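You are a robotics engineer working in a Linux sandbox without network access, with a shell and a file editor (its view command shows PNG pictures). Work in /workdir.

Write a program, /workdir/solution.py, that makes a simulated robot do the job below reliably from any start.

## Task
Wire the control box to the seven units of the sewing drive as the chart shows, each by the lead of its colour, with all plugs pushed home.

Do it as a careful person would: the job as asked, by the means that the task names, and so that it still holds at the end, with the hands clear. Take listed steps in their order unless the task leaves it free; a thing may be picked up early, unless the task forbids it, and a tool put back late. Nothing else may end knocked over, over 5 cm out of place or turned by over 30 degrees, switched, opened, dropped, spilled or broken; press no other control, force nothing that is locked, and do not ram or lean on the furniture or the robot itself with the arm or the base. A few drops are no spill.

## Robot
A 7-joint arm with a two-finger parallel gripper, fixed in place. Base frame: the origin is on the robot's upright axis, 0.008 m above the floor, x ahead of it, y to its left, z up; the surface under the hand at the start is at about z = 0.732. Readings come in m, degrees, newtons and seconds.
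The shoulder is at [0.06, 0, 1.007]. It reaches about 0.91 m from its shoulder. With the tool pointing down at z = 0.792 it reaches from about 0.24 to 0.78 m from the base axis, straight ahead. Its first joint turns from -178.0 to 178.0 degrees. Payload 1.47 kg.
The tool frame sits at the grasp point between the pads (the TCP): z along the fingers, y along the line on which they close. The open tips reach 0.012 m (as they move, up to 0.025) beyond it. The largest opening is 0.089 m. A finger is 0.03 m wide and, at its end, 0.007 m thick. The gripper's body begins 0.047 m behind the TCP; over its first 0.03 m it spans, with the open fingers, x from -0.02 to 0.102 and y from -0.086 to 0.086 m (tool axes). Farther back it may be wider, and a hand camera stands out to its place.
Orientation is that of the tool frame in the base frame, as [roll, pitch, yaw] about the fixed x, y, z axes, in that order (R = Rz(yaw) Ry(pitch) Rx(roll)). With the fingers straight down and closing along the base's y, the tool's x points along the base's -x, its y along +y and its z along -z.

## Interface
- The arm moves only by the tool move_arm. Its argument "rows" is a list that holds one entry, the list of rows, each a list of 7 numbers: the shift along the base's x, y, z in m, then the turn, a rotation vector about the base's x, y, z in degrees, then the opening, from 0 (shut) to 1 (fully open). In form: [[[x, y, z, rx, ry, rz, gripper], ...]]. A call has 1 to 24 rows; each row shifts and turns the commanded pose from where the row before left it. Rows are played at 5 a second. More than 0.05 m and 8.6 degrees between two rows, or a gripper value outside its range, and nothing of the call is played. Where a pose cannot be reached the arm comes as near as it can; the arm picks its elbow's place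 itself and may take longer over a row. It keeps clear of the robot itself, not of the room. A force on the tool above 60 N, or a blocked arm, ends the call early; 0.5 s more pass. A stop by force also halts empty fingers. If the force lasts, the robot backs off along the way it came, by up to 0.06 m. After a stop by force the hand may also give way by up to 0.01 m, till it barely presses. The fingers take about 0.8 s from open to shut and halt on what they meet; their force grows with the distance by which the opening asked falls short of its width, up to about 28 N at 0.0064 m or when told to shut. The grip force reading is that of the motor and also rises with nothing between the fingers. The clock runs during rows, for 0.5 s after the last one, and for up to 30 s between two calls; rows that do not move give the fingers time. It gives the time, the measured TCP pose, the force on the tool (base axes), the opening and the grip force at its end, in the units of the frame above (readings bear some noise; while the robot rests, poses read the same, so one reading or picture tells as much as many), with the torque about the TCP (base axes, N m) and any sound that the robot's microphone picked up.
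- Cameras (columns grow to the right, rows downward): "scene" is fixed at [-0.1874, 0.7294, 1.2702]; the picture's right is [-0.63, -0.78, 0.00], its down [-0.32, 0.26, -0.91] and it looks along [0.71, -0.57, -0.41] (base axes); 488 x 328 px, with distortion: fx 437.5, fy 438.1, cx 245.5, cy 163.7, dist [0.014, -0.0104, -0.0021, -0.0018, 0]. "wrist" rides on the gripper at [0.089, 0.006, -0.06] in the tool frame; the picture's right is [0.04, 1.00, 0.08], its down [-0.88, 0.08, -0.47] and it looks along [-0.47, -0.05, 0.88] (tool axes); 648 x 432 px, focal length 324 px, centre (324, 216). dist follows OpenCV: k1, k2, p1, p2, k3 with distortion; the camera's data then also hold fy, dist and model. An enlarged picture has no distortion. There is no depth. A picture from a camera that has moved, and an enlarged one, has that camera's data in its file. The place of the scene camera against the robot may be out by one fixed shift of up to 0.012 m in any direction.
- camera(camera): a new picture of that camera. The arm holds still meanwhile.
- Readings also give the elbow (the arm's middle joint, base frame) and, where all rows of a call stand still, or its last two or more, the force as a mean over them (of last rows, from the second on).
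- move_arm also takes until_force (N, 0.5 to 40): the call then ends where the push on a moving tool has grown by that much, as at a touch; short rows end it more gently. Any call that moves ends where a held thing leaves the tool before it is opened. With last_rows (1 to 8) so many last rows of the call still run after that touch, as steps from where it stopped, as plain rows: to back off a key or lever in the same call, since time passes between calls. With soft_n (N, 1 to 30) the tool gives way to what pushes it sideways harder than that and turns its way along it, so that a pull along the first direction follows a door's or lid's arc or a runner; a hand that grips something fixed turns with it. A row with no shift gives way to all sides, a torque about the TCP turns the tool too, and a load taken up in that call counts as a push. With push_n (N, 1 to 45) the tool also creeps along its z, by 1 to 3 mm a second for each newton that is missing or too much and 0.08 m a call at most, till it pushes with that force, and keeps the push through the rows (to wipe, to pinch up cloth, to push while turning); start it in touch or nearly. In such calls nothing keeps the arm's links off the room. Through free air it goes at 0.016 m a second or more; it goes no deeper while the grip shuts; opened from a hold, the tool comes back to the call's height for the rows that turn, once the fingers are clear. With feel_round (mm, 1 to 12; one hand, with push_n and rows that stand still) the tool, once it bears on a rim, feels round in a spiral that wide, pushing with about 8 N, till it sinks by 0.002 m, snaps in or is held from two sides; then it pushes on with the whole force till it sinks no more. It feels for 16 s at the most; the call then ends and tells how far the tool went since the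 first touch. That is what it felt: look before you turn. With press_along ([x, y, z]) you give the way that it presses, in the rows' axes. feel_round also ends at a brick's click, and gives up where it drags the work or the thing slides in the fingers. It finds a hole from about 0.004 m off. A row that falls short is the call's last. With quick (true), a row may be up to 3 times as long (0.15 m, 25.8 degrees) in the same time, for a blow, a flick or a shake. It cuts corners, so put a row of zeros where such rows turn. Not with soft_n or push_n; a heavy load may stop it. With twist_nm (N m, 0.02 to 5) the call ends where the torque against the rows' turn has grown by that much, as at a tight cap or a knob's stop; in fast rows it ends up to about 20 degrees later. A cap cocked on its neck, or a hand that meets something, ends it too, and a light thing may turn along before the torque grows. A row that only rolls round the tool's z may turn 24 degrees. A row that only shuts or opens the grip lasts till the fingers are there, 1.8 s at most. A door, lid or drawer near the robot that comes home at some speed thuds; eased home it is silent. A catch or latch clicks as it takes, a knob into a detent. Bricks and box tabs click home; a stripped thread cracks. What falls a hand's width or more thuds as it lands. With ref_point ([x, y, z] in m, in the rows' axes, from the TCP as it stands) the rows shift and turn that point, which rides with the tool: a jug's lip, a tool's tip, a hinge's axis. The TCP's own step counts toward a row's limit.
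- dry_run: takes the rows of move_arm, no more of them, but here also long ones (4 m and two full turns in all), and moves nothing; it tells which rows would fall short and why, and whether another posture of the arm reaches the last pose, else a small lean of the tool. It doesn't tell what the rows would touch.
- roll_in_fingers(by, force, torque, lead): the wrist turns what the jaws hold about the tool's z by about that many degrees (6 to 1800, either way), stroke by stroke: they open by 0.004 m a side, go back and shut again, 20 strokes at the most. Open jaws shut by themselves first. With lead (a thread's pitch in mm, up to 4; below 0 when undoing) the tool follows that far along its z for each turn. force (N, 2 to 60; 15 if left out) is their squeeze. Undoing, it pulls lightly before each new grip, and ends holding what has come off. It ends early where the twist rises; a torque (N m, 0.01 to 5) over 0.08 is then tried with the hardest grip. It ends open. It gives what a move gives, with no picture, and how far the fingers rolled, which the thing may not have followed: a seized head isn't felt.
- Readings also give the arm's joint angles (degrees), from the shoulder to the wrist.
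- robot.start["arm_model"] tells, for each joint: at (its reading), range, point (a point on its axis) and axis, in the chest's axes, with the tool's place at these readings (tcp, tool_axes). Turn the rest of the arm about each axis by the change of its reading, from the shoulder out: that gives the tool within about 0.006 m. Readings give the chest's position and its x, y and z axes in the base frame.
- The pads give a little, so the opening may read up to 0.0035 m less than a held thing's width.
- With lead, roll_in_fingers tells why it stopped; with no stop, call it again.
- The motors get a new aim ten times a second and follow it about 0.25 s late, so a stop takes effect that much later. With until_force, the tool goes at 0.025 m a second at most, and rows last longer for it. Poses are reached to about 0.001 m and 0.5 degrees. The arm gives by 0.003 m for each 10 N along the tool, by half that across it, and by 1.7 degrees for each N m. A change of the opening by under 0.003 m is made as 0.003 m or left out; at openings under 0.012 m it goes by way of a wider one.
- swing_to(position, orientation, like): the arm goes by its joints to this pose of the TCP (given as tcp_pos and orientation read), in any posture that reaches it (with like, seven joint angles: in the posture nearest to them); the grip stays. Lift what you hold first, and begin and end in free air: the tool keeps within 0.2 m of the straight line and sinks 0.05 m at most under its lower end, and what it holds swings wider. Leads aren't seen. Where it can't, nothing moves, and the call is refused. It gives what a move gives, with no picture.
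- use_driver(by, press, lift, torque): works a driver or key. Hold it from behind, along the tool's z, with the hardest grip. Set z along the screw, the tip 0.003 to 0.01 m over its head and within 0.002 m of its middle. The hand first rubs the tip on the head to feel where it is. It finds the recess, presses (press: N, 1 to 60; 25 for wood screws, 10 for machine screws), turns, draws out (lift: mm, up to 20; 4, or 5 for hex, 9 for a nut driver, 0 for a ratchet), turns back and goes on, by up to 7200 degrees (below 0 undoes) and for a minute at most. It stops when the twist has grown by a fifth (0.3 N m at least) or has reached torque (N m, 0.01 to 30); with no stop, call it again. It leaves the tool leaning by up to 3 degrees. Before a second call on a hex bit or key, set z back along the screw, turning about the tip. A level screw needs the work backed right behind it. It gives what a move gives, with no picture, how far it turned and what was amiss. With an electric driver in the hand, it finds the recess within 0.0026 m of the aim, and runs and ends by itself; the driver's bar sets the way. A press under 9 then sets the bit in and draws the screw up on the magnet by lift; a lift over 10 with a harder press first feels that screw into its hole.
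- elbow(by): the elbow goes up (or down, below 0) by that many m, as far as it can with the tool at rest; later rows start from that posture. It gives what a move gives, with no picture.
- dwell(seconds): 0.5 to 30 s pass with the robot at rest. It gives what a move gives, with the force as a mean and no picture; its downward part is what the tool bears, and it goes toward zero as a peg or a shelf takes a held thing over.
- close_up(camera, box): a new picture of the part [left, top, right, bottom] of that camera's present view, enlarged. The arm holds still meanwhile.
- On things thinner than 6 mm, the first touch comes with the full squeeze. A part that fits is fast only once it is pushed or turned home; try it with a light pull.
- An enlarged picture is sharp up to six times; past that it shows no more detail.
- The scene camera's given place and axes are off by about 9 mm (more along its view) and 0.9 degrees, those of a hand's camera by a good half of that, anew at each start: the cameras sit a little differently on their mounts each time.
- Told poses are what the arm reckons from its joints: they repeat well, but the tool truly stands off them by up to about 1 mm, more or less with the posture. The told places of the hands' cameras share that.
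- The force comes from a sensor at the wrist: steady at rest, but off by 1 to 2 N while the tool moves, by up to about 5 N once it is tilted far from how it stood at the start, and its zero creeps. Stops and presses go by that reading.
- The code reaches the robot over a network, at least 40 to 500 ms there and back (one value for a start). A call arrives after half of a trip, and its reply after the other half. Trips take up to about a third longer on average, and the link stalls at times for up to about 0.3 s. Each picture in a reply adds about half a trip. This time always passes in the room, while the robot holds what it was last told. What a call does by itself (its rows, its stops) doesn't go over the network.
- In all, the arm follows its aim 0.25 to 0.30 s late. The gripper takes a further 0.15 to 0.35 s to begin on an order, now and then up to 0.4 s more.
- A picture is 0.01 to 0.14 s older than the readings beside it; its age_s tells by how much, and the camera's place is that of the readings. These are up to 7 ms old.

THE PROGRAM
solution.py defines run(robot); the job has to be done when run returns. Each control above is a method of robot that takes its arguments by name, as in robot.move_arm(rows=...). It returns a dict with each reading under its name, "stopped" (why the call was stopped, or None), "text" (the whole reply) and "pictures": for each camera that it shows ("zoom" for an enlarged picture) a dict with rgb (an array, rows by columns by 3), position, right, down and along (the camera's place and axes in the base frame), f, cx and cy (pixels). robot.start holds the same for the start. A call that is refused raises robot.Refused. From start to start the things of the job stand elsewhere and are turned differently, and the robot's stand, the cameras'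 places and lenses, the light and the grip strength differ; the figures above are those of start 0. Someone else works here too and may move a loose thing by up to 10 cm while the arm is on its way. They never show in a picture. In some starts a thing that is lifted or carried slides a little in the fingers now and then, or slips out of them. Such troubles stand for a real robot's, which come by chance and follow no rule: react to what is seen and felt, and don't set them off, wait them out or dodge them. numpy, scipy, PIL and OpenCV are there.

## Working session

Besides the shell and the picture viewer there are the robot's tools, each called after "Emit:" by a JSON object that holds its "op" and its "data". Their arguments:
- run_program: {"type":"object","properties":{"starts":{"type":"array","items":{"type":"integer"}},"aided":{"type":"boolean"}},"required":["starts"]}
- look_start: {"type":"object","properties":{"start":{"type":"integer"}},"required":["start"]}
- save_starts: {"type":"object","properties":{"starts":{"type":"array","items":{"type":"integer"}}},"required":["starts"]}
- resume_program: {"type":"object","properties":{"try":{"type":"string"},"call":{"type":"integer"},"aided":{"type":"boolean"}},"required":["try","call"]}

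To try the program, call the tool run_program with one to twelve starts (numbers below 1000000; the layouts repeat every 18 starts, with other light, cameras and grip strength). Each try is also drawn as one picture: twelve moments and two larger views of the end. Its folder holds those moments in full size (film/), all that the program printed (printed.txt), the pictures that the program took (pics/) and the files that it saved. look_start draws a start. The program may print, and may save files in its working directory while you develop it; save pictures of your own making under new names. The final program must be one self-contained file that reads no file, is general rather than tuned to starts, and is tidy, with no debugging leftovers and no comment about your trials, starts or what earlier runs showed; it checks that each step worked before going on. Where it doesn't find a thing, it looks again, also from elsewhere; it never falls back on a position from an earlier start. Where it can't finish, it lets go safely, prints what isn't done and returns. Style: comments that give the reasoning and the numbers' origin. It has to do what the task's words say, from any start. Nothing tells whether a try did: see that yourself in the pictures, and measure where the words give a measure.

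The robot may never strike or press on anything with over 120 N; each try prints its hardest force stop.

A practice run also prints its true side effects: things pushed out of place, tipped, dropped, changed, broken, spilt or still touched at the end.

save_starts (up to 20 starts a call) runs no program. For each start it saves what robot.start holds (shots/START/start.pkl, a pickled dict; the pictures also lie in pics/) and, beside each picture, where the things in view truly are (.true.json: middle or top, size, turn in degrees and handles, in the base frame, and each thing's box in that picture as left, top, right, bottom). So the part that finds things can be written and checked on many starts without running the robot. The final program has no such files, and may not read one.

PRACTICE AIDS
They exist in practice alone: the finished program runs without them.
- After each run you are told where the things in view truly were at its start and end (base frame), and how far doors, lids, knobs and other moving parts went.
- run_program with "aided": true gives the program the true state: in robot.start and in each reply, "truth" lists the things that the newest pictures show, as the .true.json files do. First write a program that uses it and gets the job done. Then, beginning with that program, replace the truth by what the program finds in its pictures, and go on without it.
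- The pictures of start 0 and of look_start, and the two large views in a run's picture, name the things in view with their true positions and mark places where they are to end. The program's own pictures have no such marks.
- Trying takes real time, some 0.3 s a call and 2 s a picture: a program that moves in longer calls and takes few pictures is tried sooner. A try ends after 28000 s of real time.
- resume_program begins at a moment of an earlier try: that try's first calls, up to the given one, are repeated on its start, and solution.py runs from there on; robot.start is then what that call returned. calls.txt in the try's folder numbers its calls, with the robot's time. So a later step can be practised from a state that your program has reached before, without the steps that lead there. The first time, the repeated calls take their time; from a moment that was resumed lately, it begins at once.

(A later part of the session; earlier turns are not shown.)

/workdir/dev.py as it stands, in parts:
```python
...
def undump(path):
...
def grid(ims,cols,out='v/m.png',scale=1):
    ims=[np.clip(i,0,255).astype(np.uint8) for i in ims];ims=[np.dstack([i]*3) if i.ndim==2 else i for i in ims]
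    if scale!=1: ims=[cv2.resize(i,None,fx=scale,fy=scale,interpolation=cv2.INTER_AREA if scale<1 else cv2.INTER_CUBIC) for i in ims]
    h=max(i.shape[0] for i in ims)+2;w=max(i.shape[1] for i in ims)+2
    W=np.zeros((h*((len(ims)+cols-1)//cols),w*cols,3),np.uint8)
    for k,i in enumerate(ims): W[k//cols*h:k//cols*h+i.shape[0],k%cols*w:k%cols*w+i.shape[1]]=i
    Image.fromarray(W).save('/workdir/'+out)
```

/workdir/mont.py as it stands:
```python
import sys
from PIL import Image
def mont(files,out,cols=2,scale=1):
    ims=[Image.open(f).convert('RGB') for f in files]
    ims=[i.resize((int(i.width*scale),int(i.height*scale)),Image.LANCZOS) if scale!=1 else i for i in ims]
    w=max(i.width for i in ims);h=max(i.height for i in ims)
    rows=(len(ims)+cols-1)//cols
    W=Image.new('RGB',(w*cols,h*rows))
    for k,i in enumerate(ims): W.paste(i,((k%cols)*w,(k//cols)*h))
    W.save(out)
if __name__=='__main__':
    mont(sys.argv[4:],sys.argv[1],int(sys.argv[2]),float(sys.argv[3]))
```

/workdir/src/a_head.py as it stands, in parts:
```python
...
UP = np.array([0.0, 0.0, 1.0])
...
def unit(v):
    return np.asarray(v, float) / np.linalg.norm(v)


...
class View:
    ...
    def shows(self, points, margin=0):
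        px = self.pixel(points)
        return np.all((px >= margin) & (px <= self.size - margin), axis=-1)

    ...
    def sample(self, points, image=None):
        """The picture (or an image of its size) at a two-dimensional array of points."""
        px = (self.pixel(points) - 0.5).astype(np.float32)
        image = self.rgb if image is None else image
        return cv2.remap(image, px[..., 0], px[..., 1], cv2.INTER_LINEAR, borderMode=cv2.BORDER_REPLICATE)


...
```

```bash
cd /workdir && grep '^profile' runs/019_start4/log.txt | cut -c1-260 | head -24; grep -n 'stopped' runs/019_start4/log.txt | grep -v 'changed by' | cut -c1-260; grep -n 'stopped' runs/019_start6/log.txt | grep -v 'changed by' | cut -c1-260
```

```text
profile jack 0 10.8:-0(-0,0) 10.6:5(-1,2) 10.4:8(-2,4) 10.0:11(-3,5) 6.9:8(-3,3) 6.9:9(-2,4) 6.7:11(-3,5) 6.1:14(-4,6) 5.4:17(-5,7) 4.9:20(-5,8) 4.5:22(-6,9) 4.3:24(-6,10) 3.6:26(-6,10) 2.9:28(-7,10) 2.7:31(-7,11)
profile jack 0 12.4:3(-1,1) 11.7:4(-1,1) 11.2:6(-2,2) 10.9:8(-1,3) 8.1:6(-1,2) 7.6:8(-1,4) 6.9:12(-2,5) 6.7:13(-2,5) 6.2:15(-3,6) 5.5:18(-2,9) 5.1:20(-3,8) 4.8:23(-3,10) 0.9:17(-2,7)S 0.9:21(-3,9)S 0.8:24(-3,11)S
profile jack 0 12.1:2(-1,2) 11.4:4(-2,3) 10.9:7(-2,4) 10.6:9(-2,5) 9.9:11(-3,6) 7.3:7(-2,4) 6.9:10(-3,5) 6.1:12(-4,6) 5.8:14(-4,7) 5.5:18(-4,8) 5.0:20(-5,9) 4.7:22(-5,10) 0.2:15(-4,6)S 0.2:18(-4,8)S 0.1:22(-5,9)S
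profile barrel 0 8.5:4(0,1) 8.2:7(1,2) 8.2:11(1,4) 8.1:16(3,7) 8.0:19(3,8) 8.0:21(4,9) 7.8:24(4,10) 7.5:26(4,10) 6.8:29(4,9) 6.1:30(5,9) 5.5:32(5,10)
profile barrel 0 8.2:3(-0,0) 8.0:6(1,2) 7.9:10(1,3) 7.9:12(1,5) 7.8:15(1,6) 7.8:19(1,8) 7.7:24(3,10) 7.6:26(3,11) 6.9:27(4,10) 6.2:29(3,10) 6.1:30(3,10)
profile barrel 0 8.7:5(-0,1) 8.7:6(0,2) 8.6:11(0,4) 8.7:14(0,6) 8.6:18(0,7) 8.5:21(-0,9) 8.4:23(1,9) 8.4:28(1,12) 8.2:32(1,13)
profile flat 5 14.5:2(-1,0) 12.3:3(-2,1) 11.9:5(-3,2) 10.9:6(-3,2) 8.9:6(-3,2) 8.9:8(-4,2) 8.4:10(-5,3) 8.2:12(-5,4) 6.9:13(-6,6) 6.8:17(-8,6) 6.7:20(-10,7) 3.1:16(-8,6)S 2.1:17(-7,6)S 2.0:21(-9,8)S
profile flat 0 12.0:3(-1,3) 11.5:5(-1,4) 10.7:7(-2,5) 8.8:6(-1,4) 8.8:11(-2,6) 8.7:14(-3,8) 8.7:16(-2,8) 8.5:19(-3,10) 6.5:17(-3,8) 6.5:21(-4,10) 3.1:17(-3,7) 1.7:17(-2,6)S 1.5:20(-3,8)S 1.2:22(-3,8)S
profile barrel 0 10.3:2(1,1) 10.3:9(1,6) 10.2:13(1,7) 10.2:16(1,9) 10.0:19(0,11) 10.0:24(1,13) 9.9:26(1,14) 9.9:30(1,15) 9.7:33(1,16)
profile barrel 0 8.0:5(0,0) 8.0:7(1,2) 7.9:10(1,3) 7.8:15(2,6) 7.7:18(2,7) 7.7:21(2,8) 7.6:25(2,10) 7.5:27(3,11) 6.5:28(3,10) 5.9:29(2,10) 5.0:30(3,9)
profile flat 0 12.4:3(1,3) 11.7:4(1,3) 10.8:5(2,3) 8.9:4(1,3) 8.3:5(1,4) 7.6:9(3,5) 7.0:11(4,6) 6.6:13(5,7) 4.0:10(3,5) 2.5:9(3,5)S 2.1:13(4,6)S 2.0:16(5,7)S
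profile flat 0 12.6:3(0,3) 12.1:4(-0,4) 11.3:6(-0,4) 8.8:4(-0,4) 8.3:7(-0,5) 8.0:9(0,7) 7.2:12(0,8) 6.5:14(0,8) 6.4:17(0,9) 2.2:9(0,6)S 2.1:13(0,8)S 2.1:17(0,9)S
profile barrel 0 4.9:4(-1,2) 5.0:7(-1,3) 4.9:11(-0,5) 4.9:14(-1,6) 4.7:17(-1,8) 4.7:20(-2,9) 4.6:24(-2,10) 4.3:29(-2,12) 3.6:29(-1,12) 3.0:30(-2,11) 1.9:30(-2,11) 0.6:29(-2,9) 0.5:33(-2,10)
profile barrel 0 8.7:5(1,0) 8.7:9(2,2) 8.6:12(3,4) 8.6:15(3,6) 8.5:18(4,7) 8.1:23(5,9) 7.9:26(5,10) 7.6:27(6,10) 7.0:29(6,10) 6.1:30(6,10) 6.0:33(7,11)
profile barrel 0 8.9:3(-0,0) 8.6:5(0,2) 8.5:11(1,5) 8.5:14(1,6) 8.5:17(0,8) 8.2:21(0,9) 8.2:25(0,11) 7.6:26(1,11) 7.2:27(0,10) 6.7:29(1,10) 6.1:31(1,10)
profile barrel 0 8.0:3(0,-0) 7.7:8(1,2) 7.7:10(2,3) 7.7:13(2,5) 7.7:18(4,7) 7.5:21(4,9) 7.5:24(4,10) 7.3:27(5,11) 6.6:29(6,10) 5.9:30(5,10)
profile barrel 0 8.4:3(-0,-1) 7.8:5(1,0) 7.8:8(1,2) 7.9:15(2,6) 7.8:17(2,7) 7.8:20(2,8) 7.7:24(2,10) 7.3:25(3,8) 6.9:28(3,10) 6.2:29(3,10) 6.1:32(4,11)
profile jack 0 9.2:-2(-1,-0) 9.2:1(-2,1) 8.8:5(-3,3) 7.6:6(-3,3) 6.8:8(-3,4) 6.2:11(-4,5) 5.9:12(-4,6) 5.4:15(-5,6) 5.0:19(-7,8) 4.6:20(-7,8) 4.1:23(-8,9) 0.2:16(-6,6)S 0.0:21(-7,8)S -0.1:24(-8,10)S
profile jack 0 13.3:3(-0,2) 13.3:7(-2,3) 13.2:11(-2,5) 13.1:12(-2,6) 13.1:17(-2,8) 12.8:20(-3,9) 12.6:23(-3,10) 12.1:25(-3,10) 11.9:28(-3,11) 5.4:16(-2,6) 5.4:19(-2,6) 5.3:23(-3,9) 5.2:25(-2,10) 4.8:29(-2,12) 4.7:33(-3,13)
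profile jack 0 10.7:3(-1,2) 10.3:5(-1,3) 9.6:9(-1,4) 9.3:10(-2,5) 6.5:7(-1,4) 6.1:9(-2,5) 5.8:12(-1,6) 5.2:14(-2,7) 4.8:16(-1,8) 4.1:20(-2,10) 3.4:23(-2,11) 3.0:25(-2,11) 2.6:27(-2,12) 2.4:27(-3,11) 1.7:30(-2,12)
profile jack 0 11.7:0(-0,-0) 11.3:3(-1,1) 10.6:6(-2,2) 10.1:8(-1,3) 9.6:9(-2,4) 6.9:6(-1,2) 6.4:9(-2,4) 6.0:12(-2,6) 5.3:15(-2,8) 4.8:18(-2,9) 4.3:21(-3,10) 2.1:17(-2,7) -0.0:18(-2,7)S -0.1:21(-3,9)S -0.2:23(-2,11)S
profile barrel 0 9.6:3(-0,-1) 9.2:6(0,0) 9.1:9(1,2) 9.0:10(2,2) 7.1:15(3,3) 7.1:19(4,6) 7.1:22(5,7) 7.0:25(7,8) 6.9:31(8,10)
profile barrel 0 11.6:3(-0,-0) 11.2:6(-1,1) 11.1:12(-0,4) 11.1:15(0,6) 11.0:18(0,8) 11.0:21(-0,9) 10.8:23(-0,9) 9.9:26(-0,8) 9.9:27(-0,8) 9.0:28(-1,7) 8.9:31(-0,9)
profile barrel 0 11.5:3(-0,-0) 11.0:8(-0,2) 11.0:9(-0,2) 10.9:14(0,4) 10.8:17(-0,6) 10.7:21(-1,8) 10.5:24(-1,9) 10.3:25(-0,9) 9.5:27(-1,9) 8.7:28(0,8) 8.7:31(0,10)
964:    mv 1564.0 [0.3558, 0.3075, 0.9001] [175.9, -4.0, 116.5] F [9.6, 25.7, -13.5] w 0.0376 [39, -7, 6, 137, 5, 44, -74]  stopped in row 3: the force on the tool passed its {'stops so far': '1, the hardest at 90 N'}
965:    mv 1565.7 [0.3624, 0.3045, 0.9022] [175.1, -7.7, 107.7] F [7.2, 22.2, -13.1] w 0.0352 [38, -8, 6, 139, 8, 41, -70]  stopped in row 4: the force on the tool passed its {'stops so far': '2, the hardest at 90 N'}
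966:    mv 1568.0 [0.3556, 0.3123, 0.9179] [173.3, -12.6, 95.6] F [6.9, 14.0, -8.5] w 0.0724 [38, -12, 7, 143, 12, 37, -59]  stopped in row 4: the force on the tool passed its {'stops so far': '3, the hardest at 90 N'}
967:    mv 1569.7 [0.3424, 0.3081, 0.9412] [173.3, -17.5, 80.0] F [0.4, 0.3, 4.7] w 0.0887 [36, -20, 10, 147, 13, 35, -42]  stopped in row 4: the force on the tool passed its {'stops so far': '4, the hardest at 90 N'}
1943:    mv 3177.3 [0.6734, 0.1292, 0.8022] [-179.9, -2.8, 38.5] F [3.8, 0.8, -3.6] w 0.0116 [24, 40, -16, 90, 15, 50, -36]  stopped in row 2: the force on the tool passed its {'heard': 'snap', 'stops so far': '5, the hardest at 90 N'}
575:    mv 814.6 [0.3575, 0.4753, 0.7773] [-179.8, 0.1, 20.8] F [0.5, 0.2, 0.2] w 0.0228 [66, 32, -9, 106, 8, 42, 32]  stopped in row 1: the force on the tool passed its {'stops so far': '1, the hardest at 60 N'}
1099:    mv 1552.4 [0.7512, 0.1397, 0.8024] [-179.5, -3.1, 39.1] F [-0.3, 0.7, -1.4] w 0.0108 [20, 59, -18, 57, 19, 64, -36]  stopped in row 2: the force on the tool passed its {'heard': 'snap', 'stops so far': '2, the hardest at 80 N'}
```

```bash
cd /workdir && ls runs/019_start0/pics/*.png | sed 's/.*\///' | sort -n | tail -12 | tr '\n' ' '; cd runs/019_start0/pics; f=$(ls *.png | sort -n | tail -12); set -- $f; python3 /workdir/mont.py /workdir/v/m.png 2 1 $1 $2 $4 $6
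```

```text
1268_wrist.png 1270_zoom.png 1271_zoom.png 1274_wrist.png 1277_wrist.png 1279_wrist.png 1281_zoom.png 1291_zoom.png 1292_zoom.png 1295_wrist.png 1297_wrist.png 1299_wrist.png 
```

View /workdir/v/m.png

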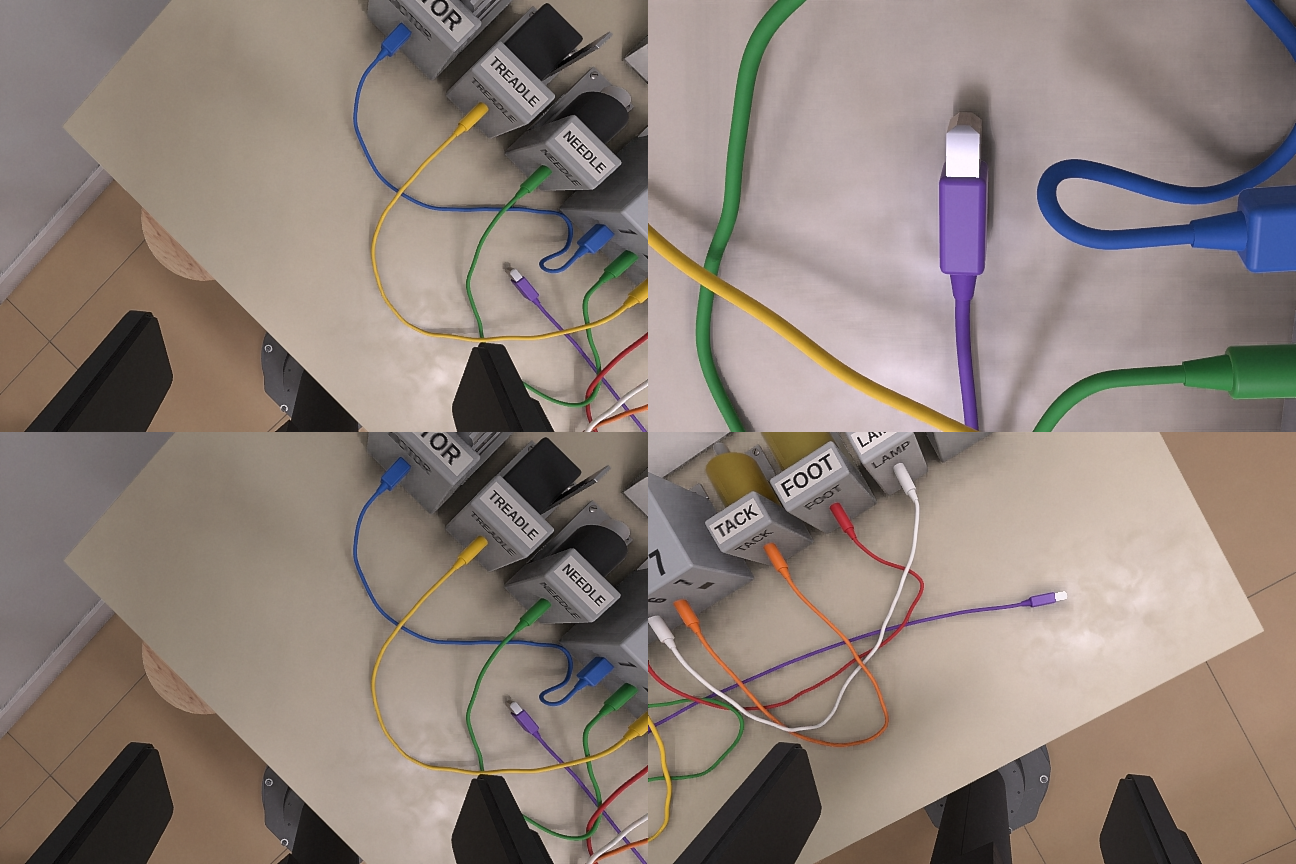

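```bash
cd /workdir && grep '^stock' runs/019_start0/log.txt | sed -n '2,7p' | sed "s/.*'purple'/purple/"; cat > t19.py <<'E'
exec(open('dev.py').read())
ims=[]
im=np.array(Image.open('runs/019_start0/pics/1270_zoom.png').convert('RGB'));ims.append(im[90:300,250:380])
im=np.array(Image.open('runs/019_start0/pics/1281_zoom.png').convert('RGB'));ims.append(im[90:300,250:380])
shots,charts,L,b=undump('runs/019_start0/survey.pkl')
for k in (0,6,21,27):
    best=max((v for v in shots if v.shows(L[k],20) and unit(L[k]-v.place)@b.inward>.5),key=lambda v:v.f/np.linalg.norm(L[k]-v.place))
    g=L[k]-np.arange(-.013,.013,.0002)[None,:,None]*b.left+np.arange(.013,-.013,-.0002)[:,None,None]*UP
    ims.append(best.sample(g)*2.0)
for f in ('hand000109','hand000220'):
    v=undump('runs/019_start0/'+f+'.pkl')[0];ims.append(cv2.resize(v.rgb[:,150:500],None,fx=.45,fy=.45,interpolation=cv2.INTER_AREA))
grid(ims,4,scale=2)
E
python3 t19.py
```

```text
purple: [(-0.403, 0.174, -105, 0.99), (0.092, 0.033, 68, 0.98)]}
purple: [(-0.403, 0.173, -105, 0.99), (0.092, 0.034, 70, 0.98)]}
purple: [(0.101, 0.086, 84, 0.76), (-0.402, 0.182, -105, 0.67)]}
purple: [(0.1, 0.085, 83, 0.69), (-0.401, 0.182, -108, 0.66)]}
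purple: [(0.098, 0.085, 85, 0.69), (-0.4, 0.182, -105, 0.64)]}
purple: [(0.099, 0.085, 84, 0.68), (-0.402, 0.182, -107, 0.64)]}
```

View /workdir/v/m.png

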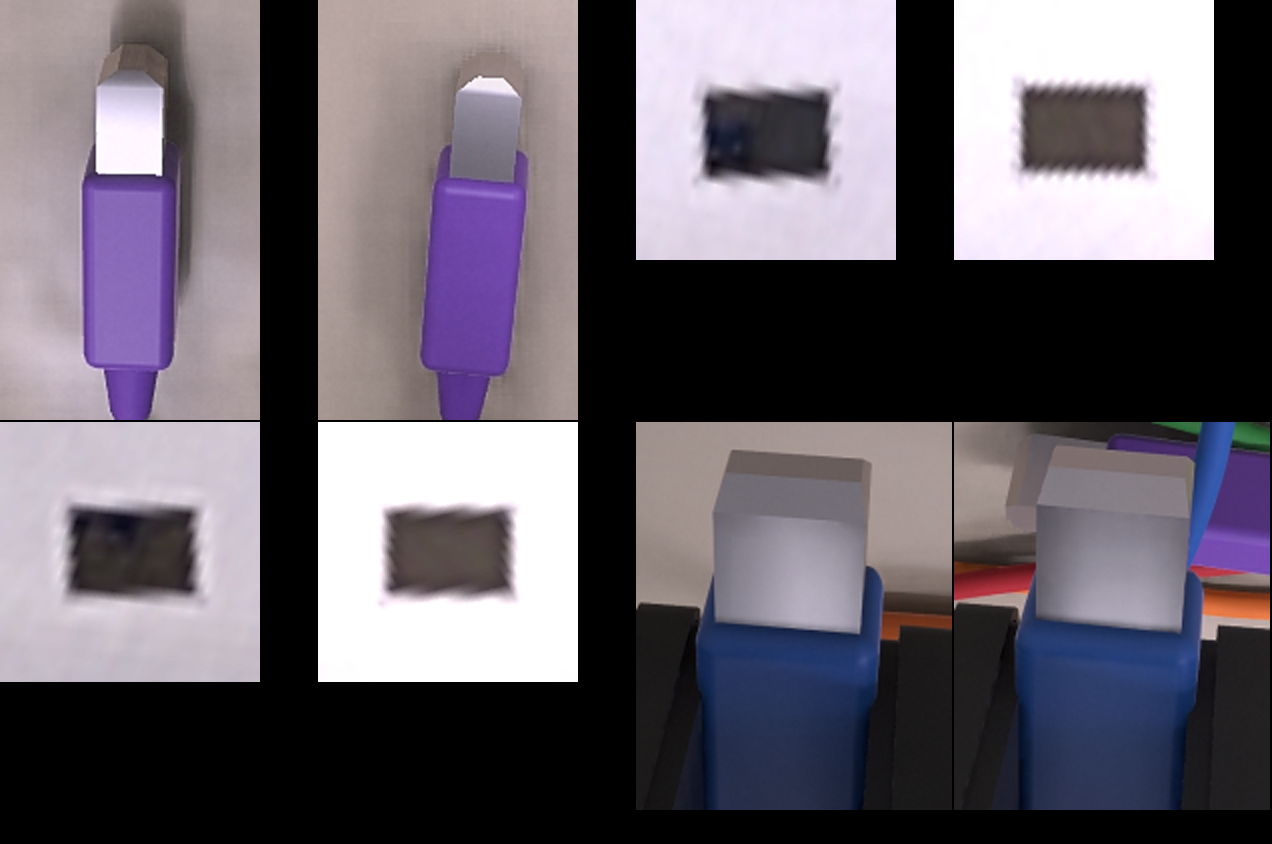

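```bash
cd /workdir && sed -n '945,968p' runs/019_start4/log.txt | cut -c1-210; echo; sed -n '560,580p' runs/019_start6/log.txt | cut -c1-210; grep -n ' 15[56][0-9]\.' runs/019_start4/calls.txt | cut -c1-100 | head -20
```

```text
    mv 1534.6 [0.4214, 0.3302, 0.8102] [179.8, 0.0, 83.0] F [0.7, -0.4, 1.5] w 0.0188 [44, 17, -2, 124, 1, 39, -41]   
    mv 1536.0 [0.4221, 0.3311, 0.7822] [179.8, 0.0, 83.0] F [0.6, -0.6, 1.4] w 0.0188 [44, 21, -2, 124, 1, 35, -41]   
    mv 1537.7 [0.4221, 0.3316, 0.7733] [179.8, 0.0, 83.0] F [0.1, -0.3, 2.6] w 0.0188 [44, 22, -2, 124, 1, 34, -41] {'until_force': 3} stopped in row 2: the force on the tool changed by 
    mv 1539.1 [0.4221, 0.3314, 0.7735] [179.8, 0.0, 83.0] F [0.4, -0.4, 1.8] w 0.0188 [44, 22, -2, 124, 1, 34, -41]   
    mv 1540.8 [0.422, 0.3315, 0.7735] [179.8, 0.0, 83.0] F [0.1, 0.1, 1.5] w 0.0116 [44, 22, -2, 124, 1, 34, -41]   
take 0 0 True height 0.0082 width 0.0116 wanted 0.0115
    mv 1542.2 [0.422, 0.3315, 0.796] [179.8, -0.1, 83.0] F [0.5, -0.4, 1.1] w 0.0116 [44, 19, -2, 124, 1, 37, -41]   
    mv 1546.6 [0.3572, 0.3013, 0.7992] [178.9, -0.5, 118.5] F [1.2, 2.7, 1.5] w 0.0116 [40, 8, 5, 140, -1, 32, -72] {'until_force': 8} stopped in row 6: the force on the tool changed by 
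    mv 1548.0 [0.3572, 0.3015, 0.7989] [178.9, -0.5, 118.5] F [1.3, 2.4, 0.7] w 0.0116 [40, 8, 5, 140, -1, 32, -72]   
    mv 1549.3 [0.3574, 0.3022, 0.7981] [179.0, -0.4, 118.4] F [1.2, 1.9, 1.4] w 0.0116 [40, 8, 5, 139, -1, 32, -72]   
    mv 1550.7 [0.3574, 0.3024, 0.798] [179.0, -0.4, 118.3] F [0.9, 1.4, 1.4] w 0.0116 [40, 8, 5, 139, -1, 32, -72]   
    mv 1552.1 [0.3574, 0.3031, 0.7981] [179.0, -0.4, 118.3] F [1.0, 0.6, 1.5] w 0.0116 [40, 8, 5, 139, -1, 32, -72]   
    mv 1554.2 [0.3578, 0.3051, 0.7758] [178.8, -0.5, 118.4] F [1.4, 3.2, 2.3] w 0.0116 [40, 12, 5, 139, -2, 28, -71] {'until_force': 3}  
    mv 1556.2 [0.3579, 0.3034, 0.7749] [179.0, -0.1, 118.4] F [0.8, 0.2, 1.5] w 0.022 [40, 12, 5, 139, -3, 28, -71]   
    mv 1557.8 [0.3577, 0.3032, 0.8249] [179.2, -0.4, 118.4] F [0.9, 0.2, 0.9] w 0.0224 [40, 4, 6, 138, 0, 37, -72]   
    mv 1559.3 [0.3465, 0.299, 0.8754] [178.5, -0.6, 123.2] F [5.1, 19.3, -7.1] w 0.0192 [40, -4, 6, 138, 1, 44, -78]   
close red []
close red []
    mv 1562.6 [0.3462, 0.3041, 0.8965] [178.1, -1.0, 123.5] F [9.9, 33.8, -18.7] w 0.0188 [40, -6, 7, 137, 2, 47, -78]   
    mv 1564.0 [0.3558, 0.3075, 0.9001] [175.9, -4.0, 116.5] F [9.6, 25.7, -13.5] w 0.0376 [39, -7, 6, 137, 5, 44, -74]  stopped in row 3: the force on the tool passed its {'stops so far': '1, the hardest at 90 
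    mv 1565.7 [0.3624, 0.3045, 0.9022] [175.1, -7.7, 107.7] F [7.2, 22.2, -13.1] w 0.0352 [38, -8, 6, 139, 8, 41, -70]  stopped in row 4: the force on the tool passed its {'stops so far': '2, the hardest at 90 
    mv 1568.0 [0.3556, 0.3123, 0.9179] [173.3, -12.6, 95.6] F [6.9, 14.0, -8.5] w 0.0724 [38, -12, 7, 143, 12, 37, -59]  stopped in row 4: the force on the tool passed its {'stops so far': '3, the hardest at 90
    mv 1569.7 [0.3424, 0.3081, 0.9412] [173.3, -17.5, 80.0] F [0.4, 0.3, 4.7] w 0.0887 [36, -20, 10, 147, 13, 35, -42]  stopped in row 4: the force on the tool passed its {'stops so far': '4, the hardest at 90 
    mv 1573.2 [0.113, 0.5114, 1.0028] [-178.2, -20.7, 77.8] F [0.8, -0.5, 1.4] w 0.0887 [45, -8, 38, 125, 8, 41, 0]   {'stops so far': '4, the hardest at 90 N'}

    mv 795.8 [0.3631, 0.3878, 0.7703] [180.0, 0.0, 109.0] F [0.0, -0.1, -0.1] w 0.0 [51, 22, 1, 124, 0, 34, -57]   
take 0 0 False height 0.0045 width 0.0 wanted 0.0075
    mv 797.6 [0.3631, 0.3878, 0.7704] [180.0, 0.0, 109.0] F [-0.5, 0.0, 0.0] w 0.0148 [51, 22, 1, 124, 0, 34, -57]   
    mv 799.0 [0.3626, 0.3879, 0.8201] [180.0, -0.1, 109.0] F [0.1, 0.3, -0.3] w 0.0148 [51, 16, 1, 123, -1, 41, -57]   
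by body 35 [0.1672, 0.1119, 0.006] -60.0 0.0202
    mv 800.8 [0.3661, 0.4541, 0.8408] [-179.9, 0.0, 81.2] F [0.1, 0.6, -0.2] w 0.0188 [57, 23, -1, 108, 1, 49, -26]   
    mv 802.0 [0.3659, 0.4539, 0.8101] [-179.9, 0.0, 80.7] F [0.3, 0.6, -0.4] w 0.0188 [57, 26, -1, 109, 1, 45, -25]   
    mv 803.2 [0.3656, 0.4538, 0.7825] [-179.9, 0.0, 80.7] F [0.4, 0.6, -0.2] w 0.0188 [56, 29, 0, 110, 0, 41, -25]   
    mv 804.7 [0.3654, 0.4541, 0.775] [-179.9, 0.0, 80.7] F [0.3, 0.5, -0.5] w 0.0188 [56, 30, 0, 110, 0, 40, -25] {'until_force': 3} stopped in row 2: the force on the tool changed by 
    mv 805.9 [0.3654, 0.4542, 0.7753] [-179.9, 0.0, 80.7] F [0.5, 0.5, -0.6] w 0.0188 [56, 30, 0, 110, 0, 40, -25]   
    mv 807.7 [0.3653, 0.4542, 0.7752] [-179.9, 0.0, 80.7] F [0.4, 0.4, -0.5] w 0.01 [56, 30, 0, 110, 0, 40, -25]   
take 0 0 True height 0.0095 width 0.01 wanted 0.0115
    mv 808.9 [0.365, 0.4537, 0.7981] [-179.9, 0.0, 80.8] F [0.3, 0.4, -0.3] w 0.01 [56, 27, 0, 110, 0, 43, -25]   
    mv 811.7 [0.3599, 0.4756, 0.7972] [-179.9, 0.1, 21.1] F [1.5, -0.5, -0.2] w 0.01 [66, 30, -10, 106, 7, 45, 32] {'until_force': 8}  
    mv 813.5 [0.3595, 0.4755, 0.7769] [-179.9, 0.0, 20.7] F [1.1, -0.6, -0.1] w 0.01 [66, 32, -9, 106, 8, 42, 32] {'until_force': 3}  
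    mv 814.6 [0.3575, 0.4753, 0.7773] [-179.8, 0.1, 20.8] F [0.5, 0.2, 0.2] w 0.0228 [66, 32, -9, 106, 8, 42, 32]  stopped in row 1: the force on the tool passed its {'stops so far': '1, the hardest at 60 N'}
    mv 816.6 [0.3576, 0.476, 0.8271] [-179.8, 0.1, 20.8] F [0.2, 0.4, -0.3] w 0.0228 [66, 27, -10, 105, 6, 48, 33]   {'stops so far': '1, the hardest at 60 N'}
    mv 818.0 [0.3597, 0.4748, 0.8764] [179.9, 0.0, 20.8] F [0.2, 0.7, 0.1] w 0.0196 [66, 23, -10, 102, 5, 55, 34]   {'stops so far': '1, the hardest at 60 N'}
close red [([0.1545, 0.1178, 0.006], 5, 0.82)]
plan 0 (0, 0, 0) 0
    mv 820.4 [0.3585, 0.4577, 0.8402] [179.8, 0.0, 43.8] F [0.5, 0.1, 0.0] w 0.0196 [62, 23, -6, 108, 3, 49, 11]   {'stops so far': '1, the hardest at 60 N'}
854:854 1550.7 s move_arm
855:855 1552.1 s move_arm
856:856 1554.2 s move_arm
857:857 1556.2 s move_arm
858:858 1557.8 s move_arm
859:859 1559.3 s move_arm
860:860 1559.8 s close_up
861:861 1560.7 s close_up
862:862 1562.6 s move_arm
863:863 1564.0 s move_arm
864:864 1565.7 s move_arm
865:865 1566.1 s camera
866:866 1568.0 s move_arm
867:867 1569.7 s move_arm
```

```bash
cd /workdir && a=$(ls runs/019_start4/pics/*.png | sed 's/.*\///' | sort -n | awk -F_ '$1<860' | tail -1); n=$(grep ' 818.0 s' runs/019_start6/calls.txt | cut -d' ' -f1); b=$(ls runs/019_start6/pics/*.png | sed 's/.*\///' | sort -n | awk -F_ -v n=$n '$1>=n' | head -1); python3 mont.py v/m.png 2 1 runs/019_start4/pics/$a runs/019_start4/pics/861_zoom.png runs/019_start4/pics/865_wrist.png runs/019_start6/pics/$b
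```

```text
Traceback (most recent call last):
  File "/workdir/mont.py", line 12, in <module>
    mont(sys.argv[4:],sys.argv[1],int(sys.argv[2]),float(sys.argv[3]))
    ~~~~^^^^^^^^^^^^^^^^^^^^^^^^^^^^^^^^^^^^^^^^^^^^^^^^^^^^^^^^^^^^^^
  File "/workdir/mont.py", line 4, in mont
    ims=[Image.open(f).convert('RGB') for f in files]
         ~~~~~~~~~~^^^
FileNotFoundError: [Errno 2] No such file or directory: 'runs/019_start4/pics/861_zoom.png'
```

View /workdir/v/m.png

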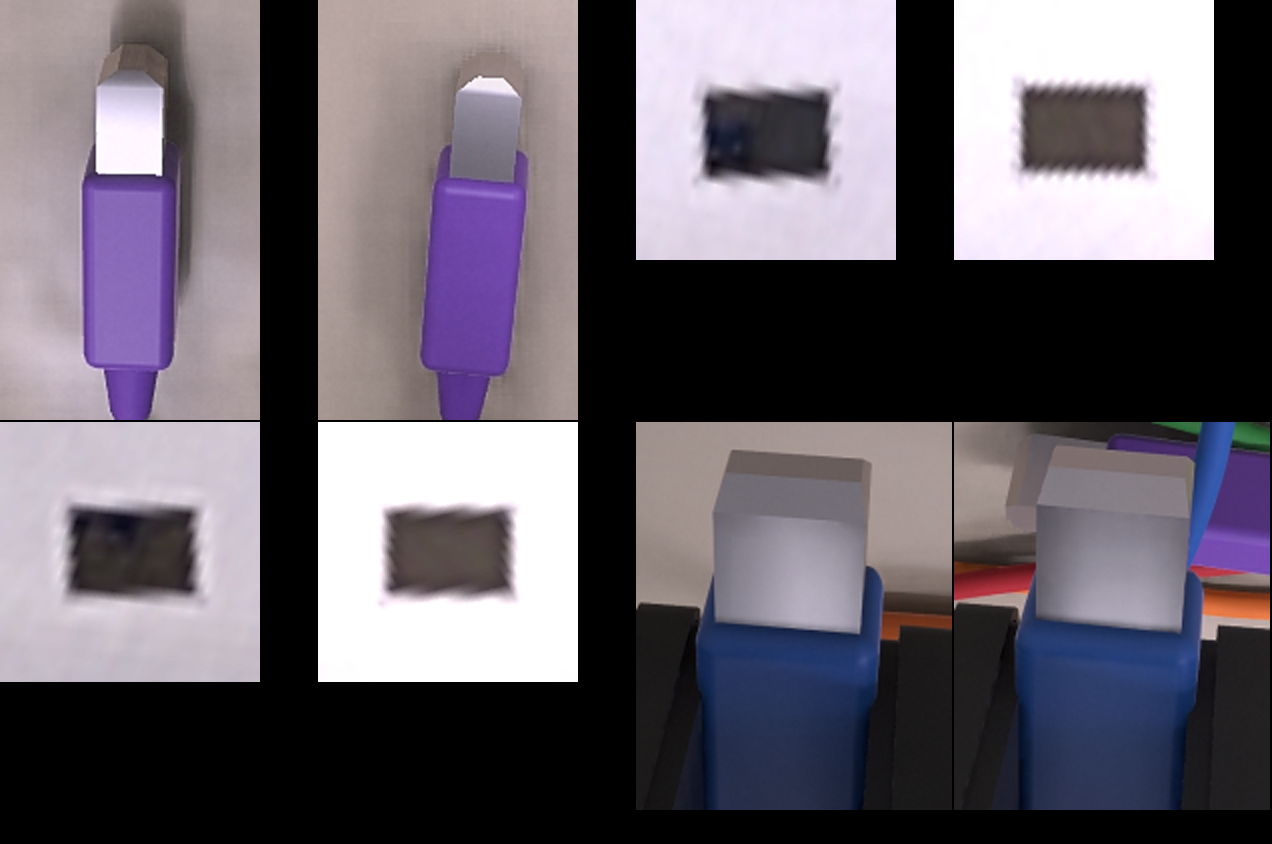

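```bash
cd /workdir && cat > pic.py <<'E'
#!/usr/bin/env python3
"""pic.py RUN t0 t1 [cols scale]: montage of the program's pictures between two robot times"""
import sys,glob,os
from mont import mont
run=glob.glob('/workdir/runs/'+sys.argv[1])[0];t0,t1=map(float,sys.argv[2:4])
calls=[l.split() for l in open(run+'/calls.txt')]
cs=[c for c in calls if len(c)>3 and c[3] in('camera','close_up')]
fs=sorted(glob.glob(run+'/pics/*.png'),key=lambda f:int(os.path.basename(f).split('_')[0]))
fs=[f for f in fs if not os.path.basename(f).startswith('000_')]
cs=cs[-len(fs):];fs=fs[-len(cs):]
sel=[(c,f) for c,f in zip(cs,fs) if t0<=float(c[1])<=t1]
print([(c[0],c[1],os.path.basename(f)) for c,f in sel])
mont([f for c,f in sel],'/workdir/v/m.png',int(sys.argv[4]) if len(sys.argv)>4 else 2,float(sys.argv[5]) if len(sys.argv)>5 else .8)
E
python3 pic.py 019_start6 818 819.5; cp v/m.png v/m2.png; python3 pic.py 019_start4 1520 1567
```

```text
[('517', '818.2', '569_zoom.png')]
[('843', '1530.7', '904_zoom.png'), ('860', '1559.8', '922_zoom.png'), ('861', '1560.7', '923_zoom.png'), ('865', '1566.1', '927_wrist.png')]
```

View /workdir/v/m.png

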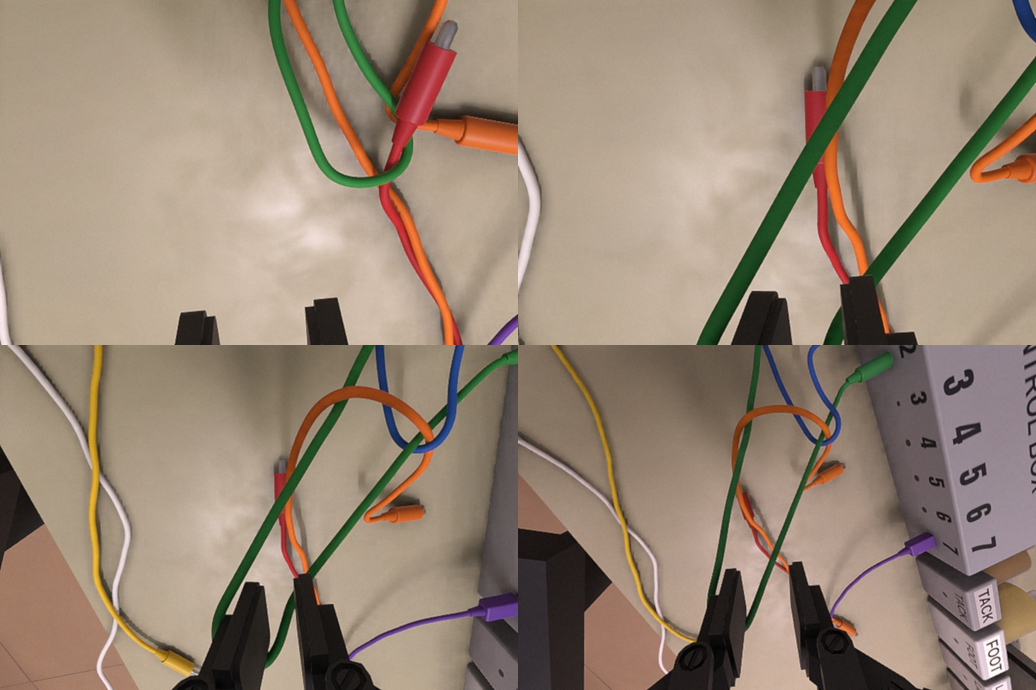

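View /workdir/v/m2.png

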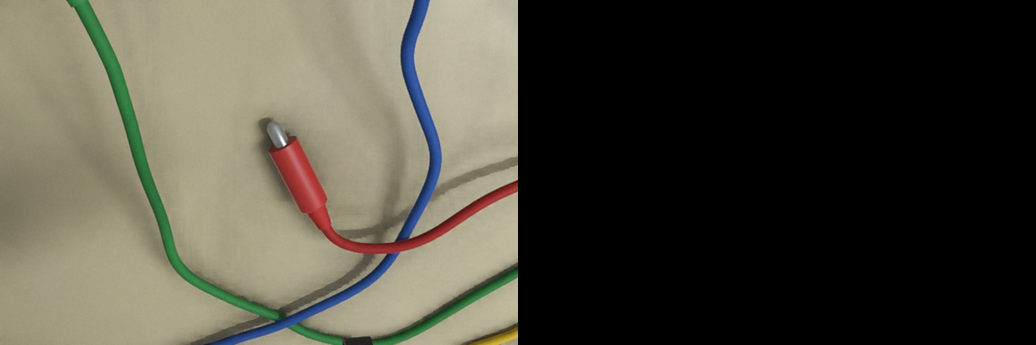

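```bash
cd /workdir
cat t18.py; python3 t18.py runs/019_start4 | tail -3
```

```text
exec(open('dev.py').read())
ims=[]
for d in sys.argv[1:]:
  for f in sorted(glob.glob(d+'/hand*.pkl')):
    v,p,A,sh,ah,plug,name=undump(f)[:7]
    S=p+A@sh;a=A@ah;im=v.rgb.copy()
    for q in (S,S+a*plug.pin,S+UP*plug.height/2): cv2.circle(im,tuple(int(x) for x in v.pixel(q)),5,(0,255,255),2)
    cv2.putText(im,f[-20:-4],(5,30),0,1,(255,0,0),2)
    ims.append(im[:,120:528])
grid(ims,8,scale=.58)
```

View /workdir/v/m.png

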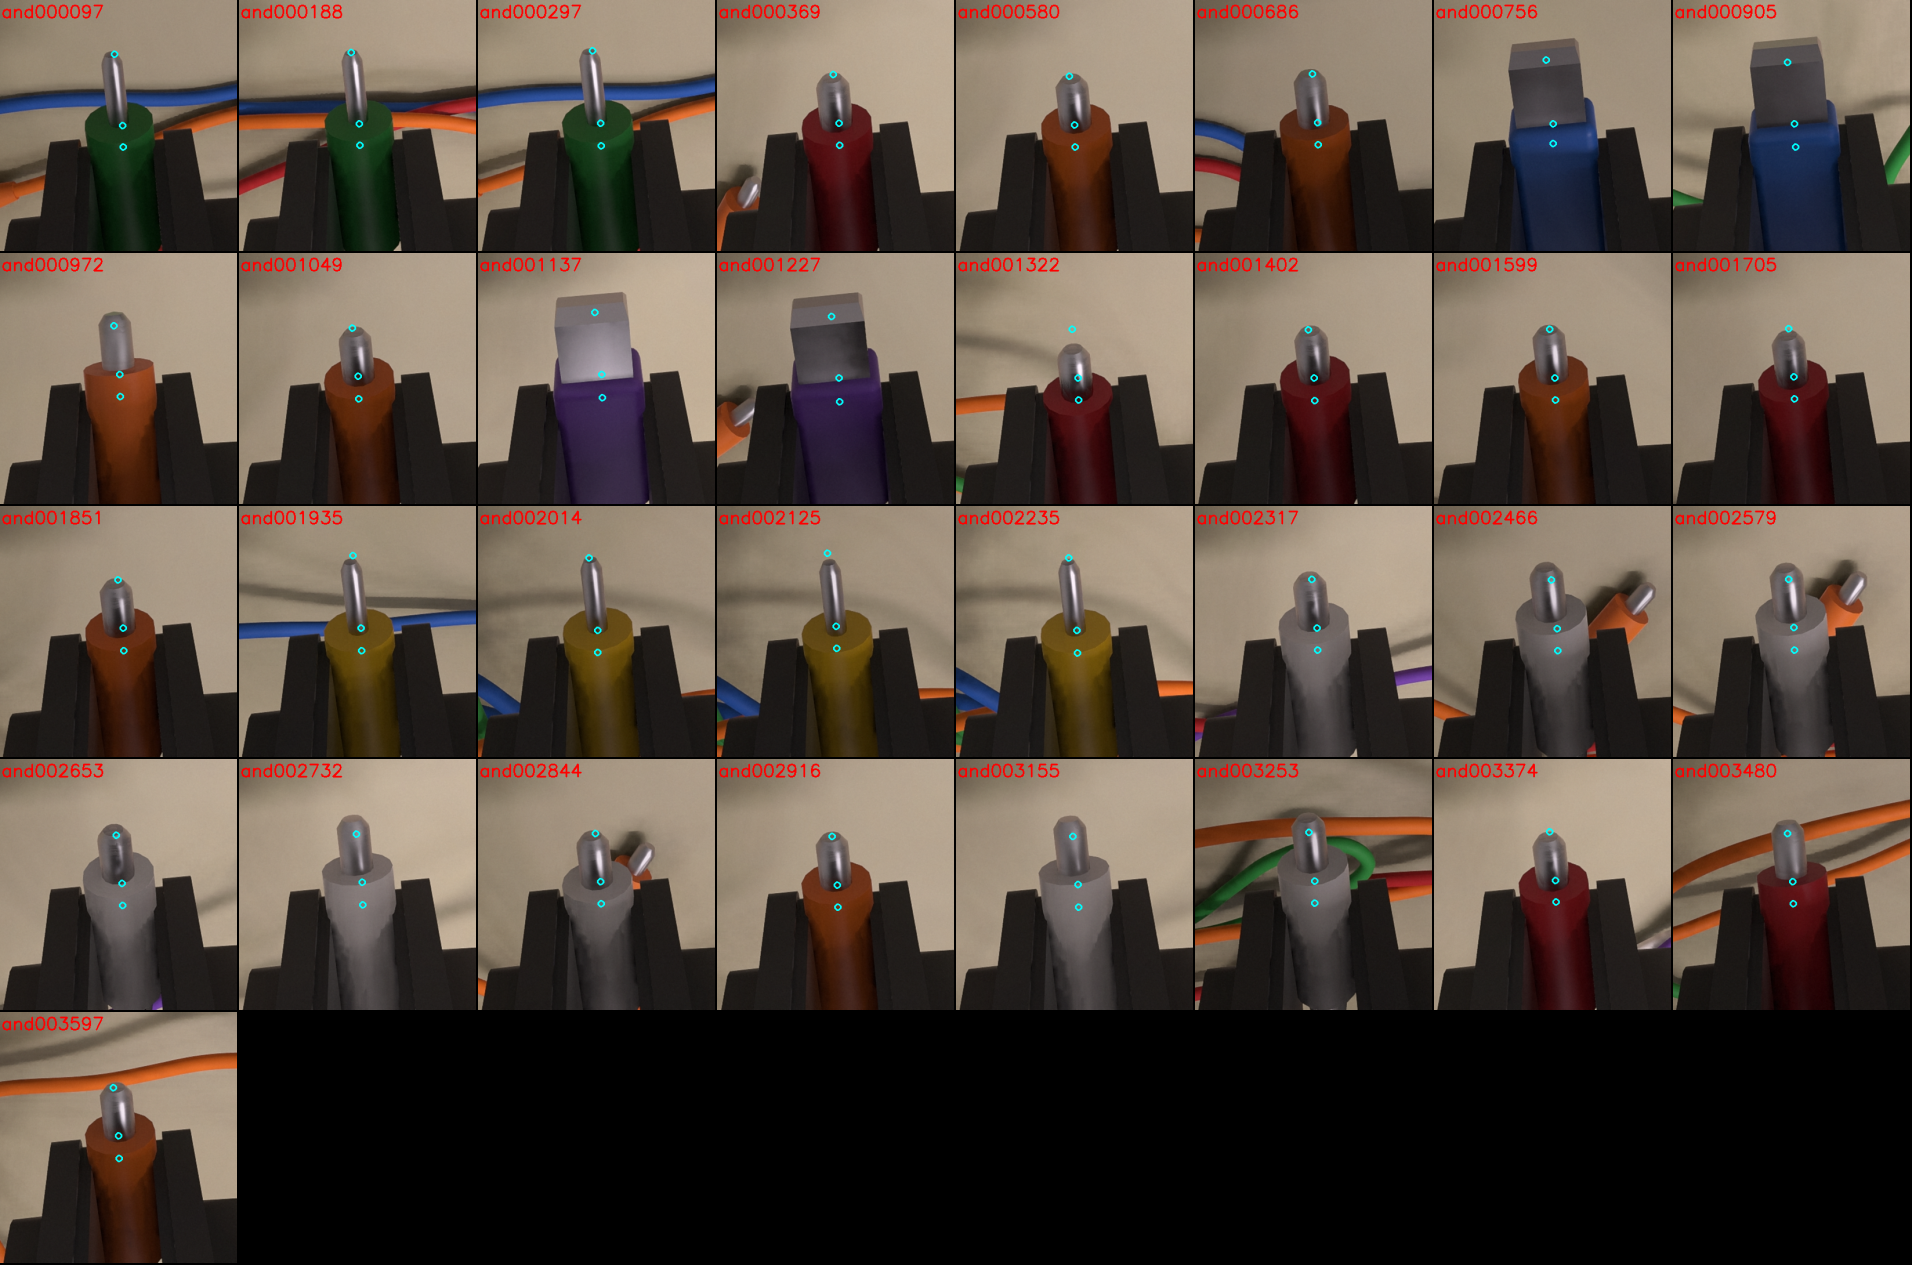

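```bash
cd /workdir && cat > t20.py <<'E'
exec(open('dev.py').read())
# rectify onto the plane through the nominal shoulder, square to the ray; 20 px per mm
ims=[]
for f in ['019_start4/hand000188','019_start4/hand000580','019_start4/hand001137','019_start4/hand002844']+[g[5:-4] for k in (12,13) for g in np.array(sorted(glob.glob(f'runs/019_start{k}/hand*.pkl')))[[0,3,5,13]]]:
    v,p,A,sh,ah,plug,name=undump('runs/'+f+'.pkl')[:7]
    S=p+A@sh;a=A@ah;r=unit(S-v.place);e=unit(a-r*(a@r));y=np.cross(r,e)
    g=S+np.arange(.016,-.008,-.00005)[:,None,None]*e+np.arange(-.01,.01,.00005)[None,:,None]*y
    im=np.clip(v.sample(g)*1.3,0,255).astype(np.uint8)
    for k in range(0,480,20): cv2.line(im,(0,k),(10+10*((320-k)%100==0),k),(0,255,255))
    for k in range(0,400,20): cv2.line(im,(k,0),(k,10+10*(k%100==0)),(0,255,255))
    print(f,plug.kind,np.degrees(np.arcsin(-a@r)),np.linalg.norm(S-v.place))
    ims.append(im)
grid(ims,4)
E
python3 t20.py; grep -h -i -A12 '"name".*plug' shots/4/pics/*wrist.true.json 2>/dev/null | head -40
```

```text
019_start4/hand000188 jack 35.963738248469866 0.11750781157505769
019_start4/hand000580 barrel 36.55805193493312 0.11439549884548297
019_start4/hand001137 flat 36.65843504963661 0.11439114715457706
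019_start4/hand002844 barrel 36.599809636568004 0.11518256062094374
019_start12/hand000083 jack 25.63019726749772 0.10146143221716576
019_start12/hand000474 barrel 37.963566423572665 0.09768940342026233
019_start12/hand000588 flat 38.09651287727324 0.09601011190772579
019_start12/hand001134 barrel 37.94015045339551 0.09687635184370155
019_start13/hand000134 jack 41.542282382798184 0.1113786441989335
019_start13/hand000436 barrel 41.86939568600617 0.1112235233484389
019_start13/hand000626 flat 13.78662062865928 0.12351510799728783
019_start13/hand001203 barrel 41.7885955551342 0.11186574084247748
{"time_s": 0.0, "things": [{"name": "blue lead", "centre": [0.315, 0.451, 0.743], "corners": [[0.146, 0.603, 0.746], [0.436, 0.258, 0.746], [0.436, 0.258, 0.746], [0.146, 0.603, 0.746]], "top_z": 0.747, "box": [225, 0, 510, 264]}, {"name": "blue plug", "centre": [0.124, 0.61, 0.746], "size": [0.015, 0.012, 0.05], "yaw": 72.0, "tilt": 90, "foot_top_z": [0.74, 0.752]}, {"name": "blue plug", "centre": [0.444, 0.237, 0.746], "size": [0.015, 0.012, 0.05], "yaw": -159.0, "tilt": 90, "foot_top_z": [0.74, 0.752], "box": [193, 260, 227, 280]}, {"name": "green lead", "centre": [0.428, 0.407, 0.743], "corners": [[0.28, 0.59, 0.746], [0.573, 0.222, 0.746], [0.573, 0.222, 0.746], [0.28, 0.59, 0.746]], "top_z": 0.746, "box": [220, 128, 477, 337]}, {"name": "green plug", "centre": [0.265, 0.608, 0.746], "size": [0.012, 0.012, 0.051], "yaw": 39.0, "tilt": 90, "foot_top_z": [0.74, 0.752], "box": [474, 98, 514, 131]}, {"name": "green plug", "centre": [0.588, 0.203, 0.746], "size": [0.012, 0.012, 0.051], "yaw": -142.0, "tilt": 90, "foot_top_z": [0.74, 0.752], "box": [200, 335, 222, 353]}, {"name": "yellow lead", "centre": [0.208, 0.32, 0.745], "corners": [[0.326, 0.132, 0.746], [0.326, 0.132, 0.746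], [0.076, 0.481, 0.746], [0.062, 0.483, 0.746]], "top_z": 0.748, "box": [97, 0, 356, 197]}, {"name": "yellow plug", "centre": [0.039, 0.488, 0.746], "size": [0.012, 0.012, 0.051], "yaw": 79.0, "tilt": 90, "foot_top_z": [0.74, 0.753]}, {"name": "yellow plug", "centre": [0.348, 0.126, 0.746], "size": [0.012, 0.012, 0.051], "yaw": -106.0, "tilt": 90, "foot_top_z": [0.739, 0.753], "box": [95, 196, 109, 233]}, {"name": "red lead", "centre": [0.329, 0.397, 0.744], "corners": [[0.136, 0.529, 0.746], [0.491, 0.234, 0.746], [0.491, 0.234, 0.746], [0.136, 0.529, 0.746]], "top_z": 0.747, "box": [216, 0, 431, 296]}, {"name": "red plug", "centre": [0.118, 0.54, 0.746], "size": [0.012, 0.012, 0.046], "yaw": 58.0, "tilt": 90, "foot_top_z": [0.738, 0.754]}, {"name": "red plug", "centre": [0.502, 0.216, 0.746], "size": [0.012, 0.012, 0.046], "yaw": -149.0, "tilt": 90, "foot_top_z": [0.738, 0.754], "box": [193, 293, 218, 311]}, {"name": "white lead", "centre": [0.279, 0.159, 0.742], "corners": [[0.414, -0.006, 0.746], [0.414, -0.006, 0.746], [0.15, 0.335, 0.746], [0.15, 0.335, 0.746]], "top_z": 0.746, "box": [14, 12, 243, 268]}, {"name": "white plug", "centre": [0.13, 0.344, 0.746], "size": [0.012, 0.012, 0.046], "yaw": 66.0, "tilt": 90, "foot_top_z": [0.74, 0.752], "box": [238, 0, 250, 14]}, {"name": "white plug", "centre": [0.434, -0.012, 0.746], "size": [0.012, 0.012, 0.046], "yaw": -108.0, "tilt": 90, "foot_top_z": [0.74, 0.753], "box": [15, 267, 30, 295]}, {"name": "orange lead", "centre": [0.371, 0.328, 0.745], "corners": [[0.454, 0.153, 0.745], [0.482, 0.153, 0.746], [0.247, 0.511, 0.746], [0.247, 0.511, 0.746]], "top_z": 0.749, "box": [150, 105, 414, 297]}]}
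```

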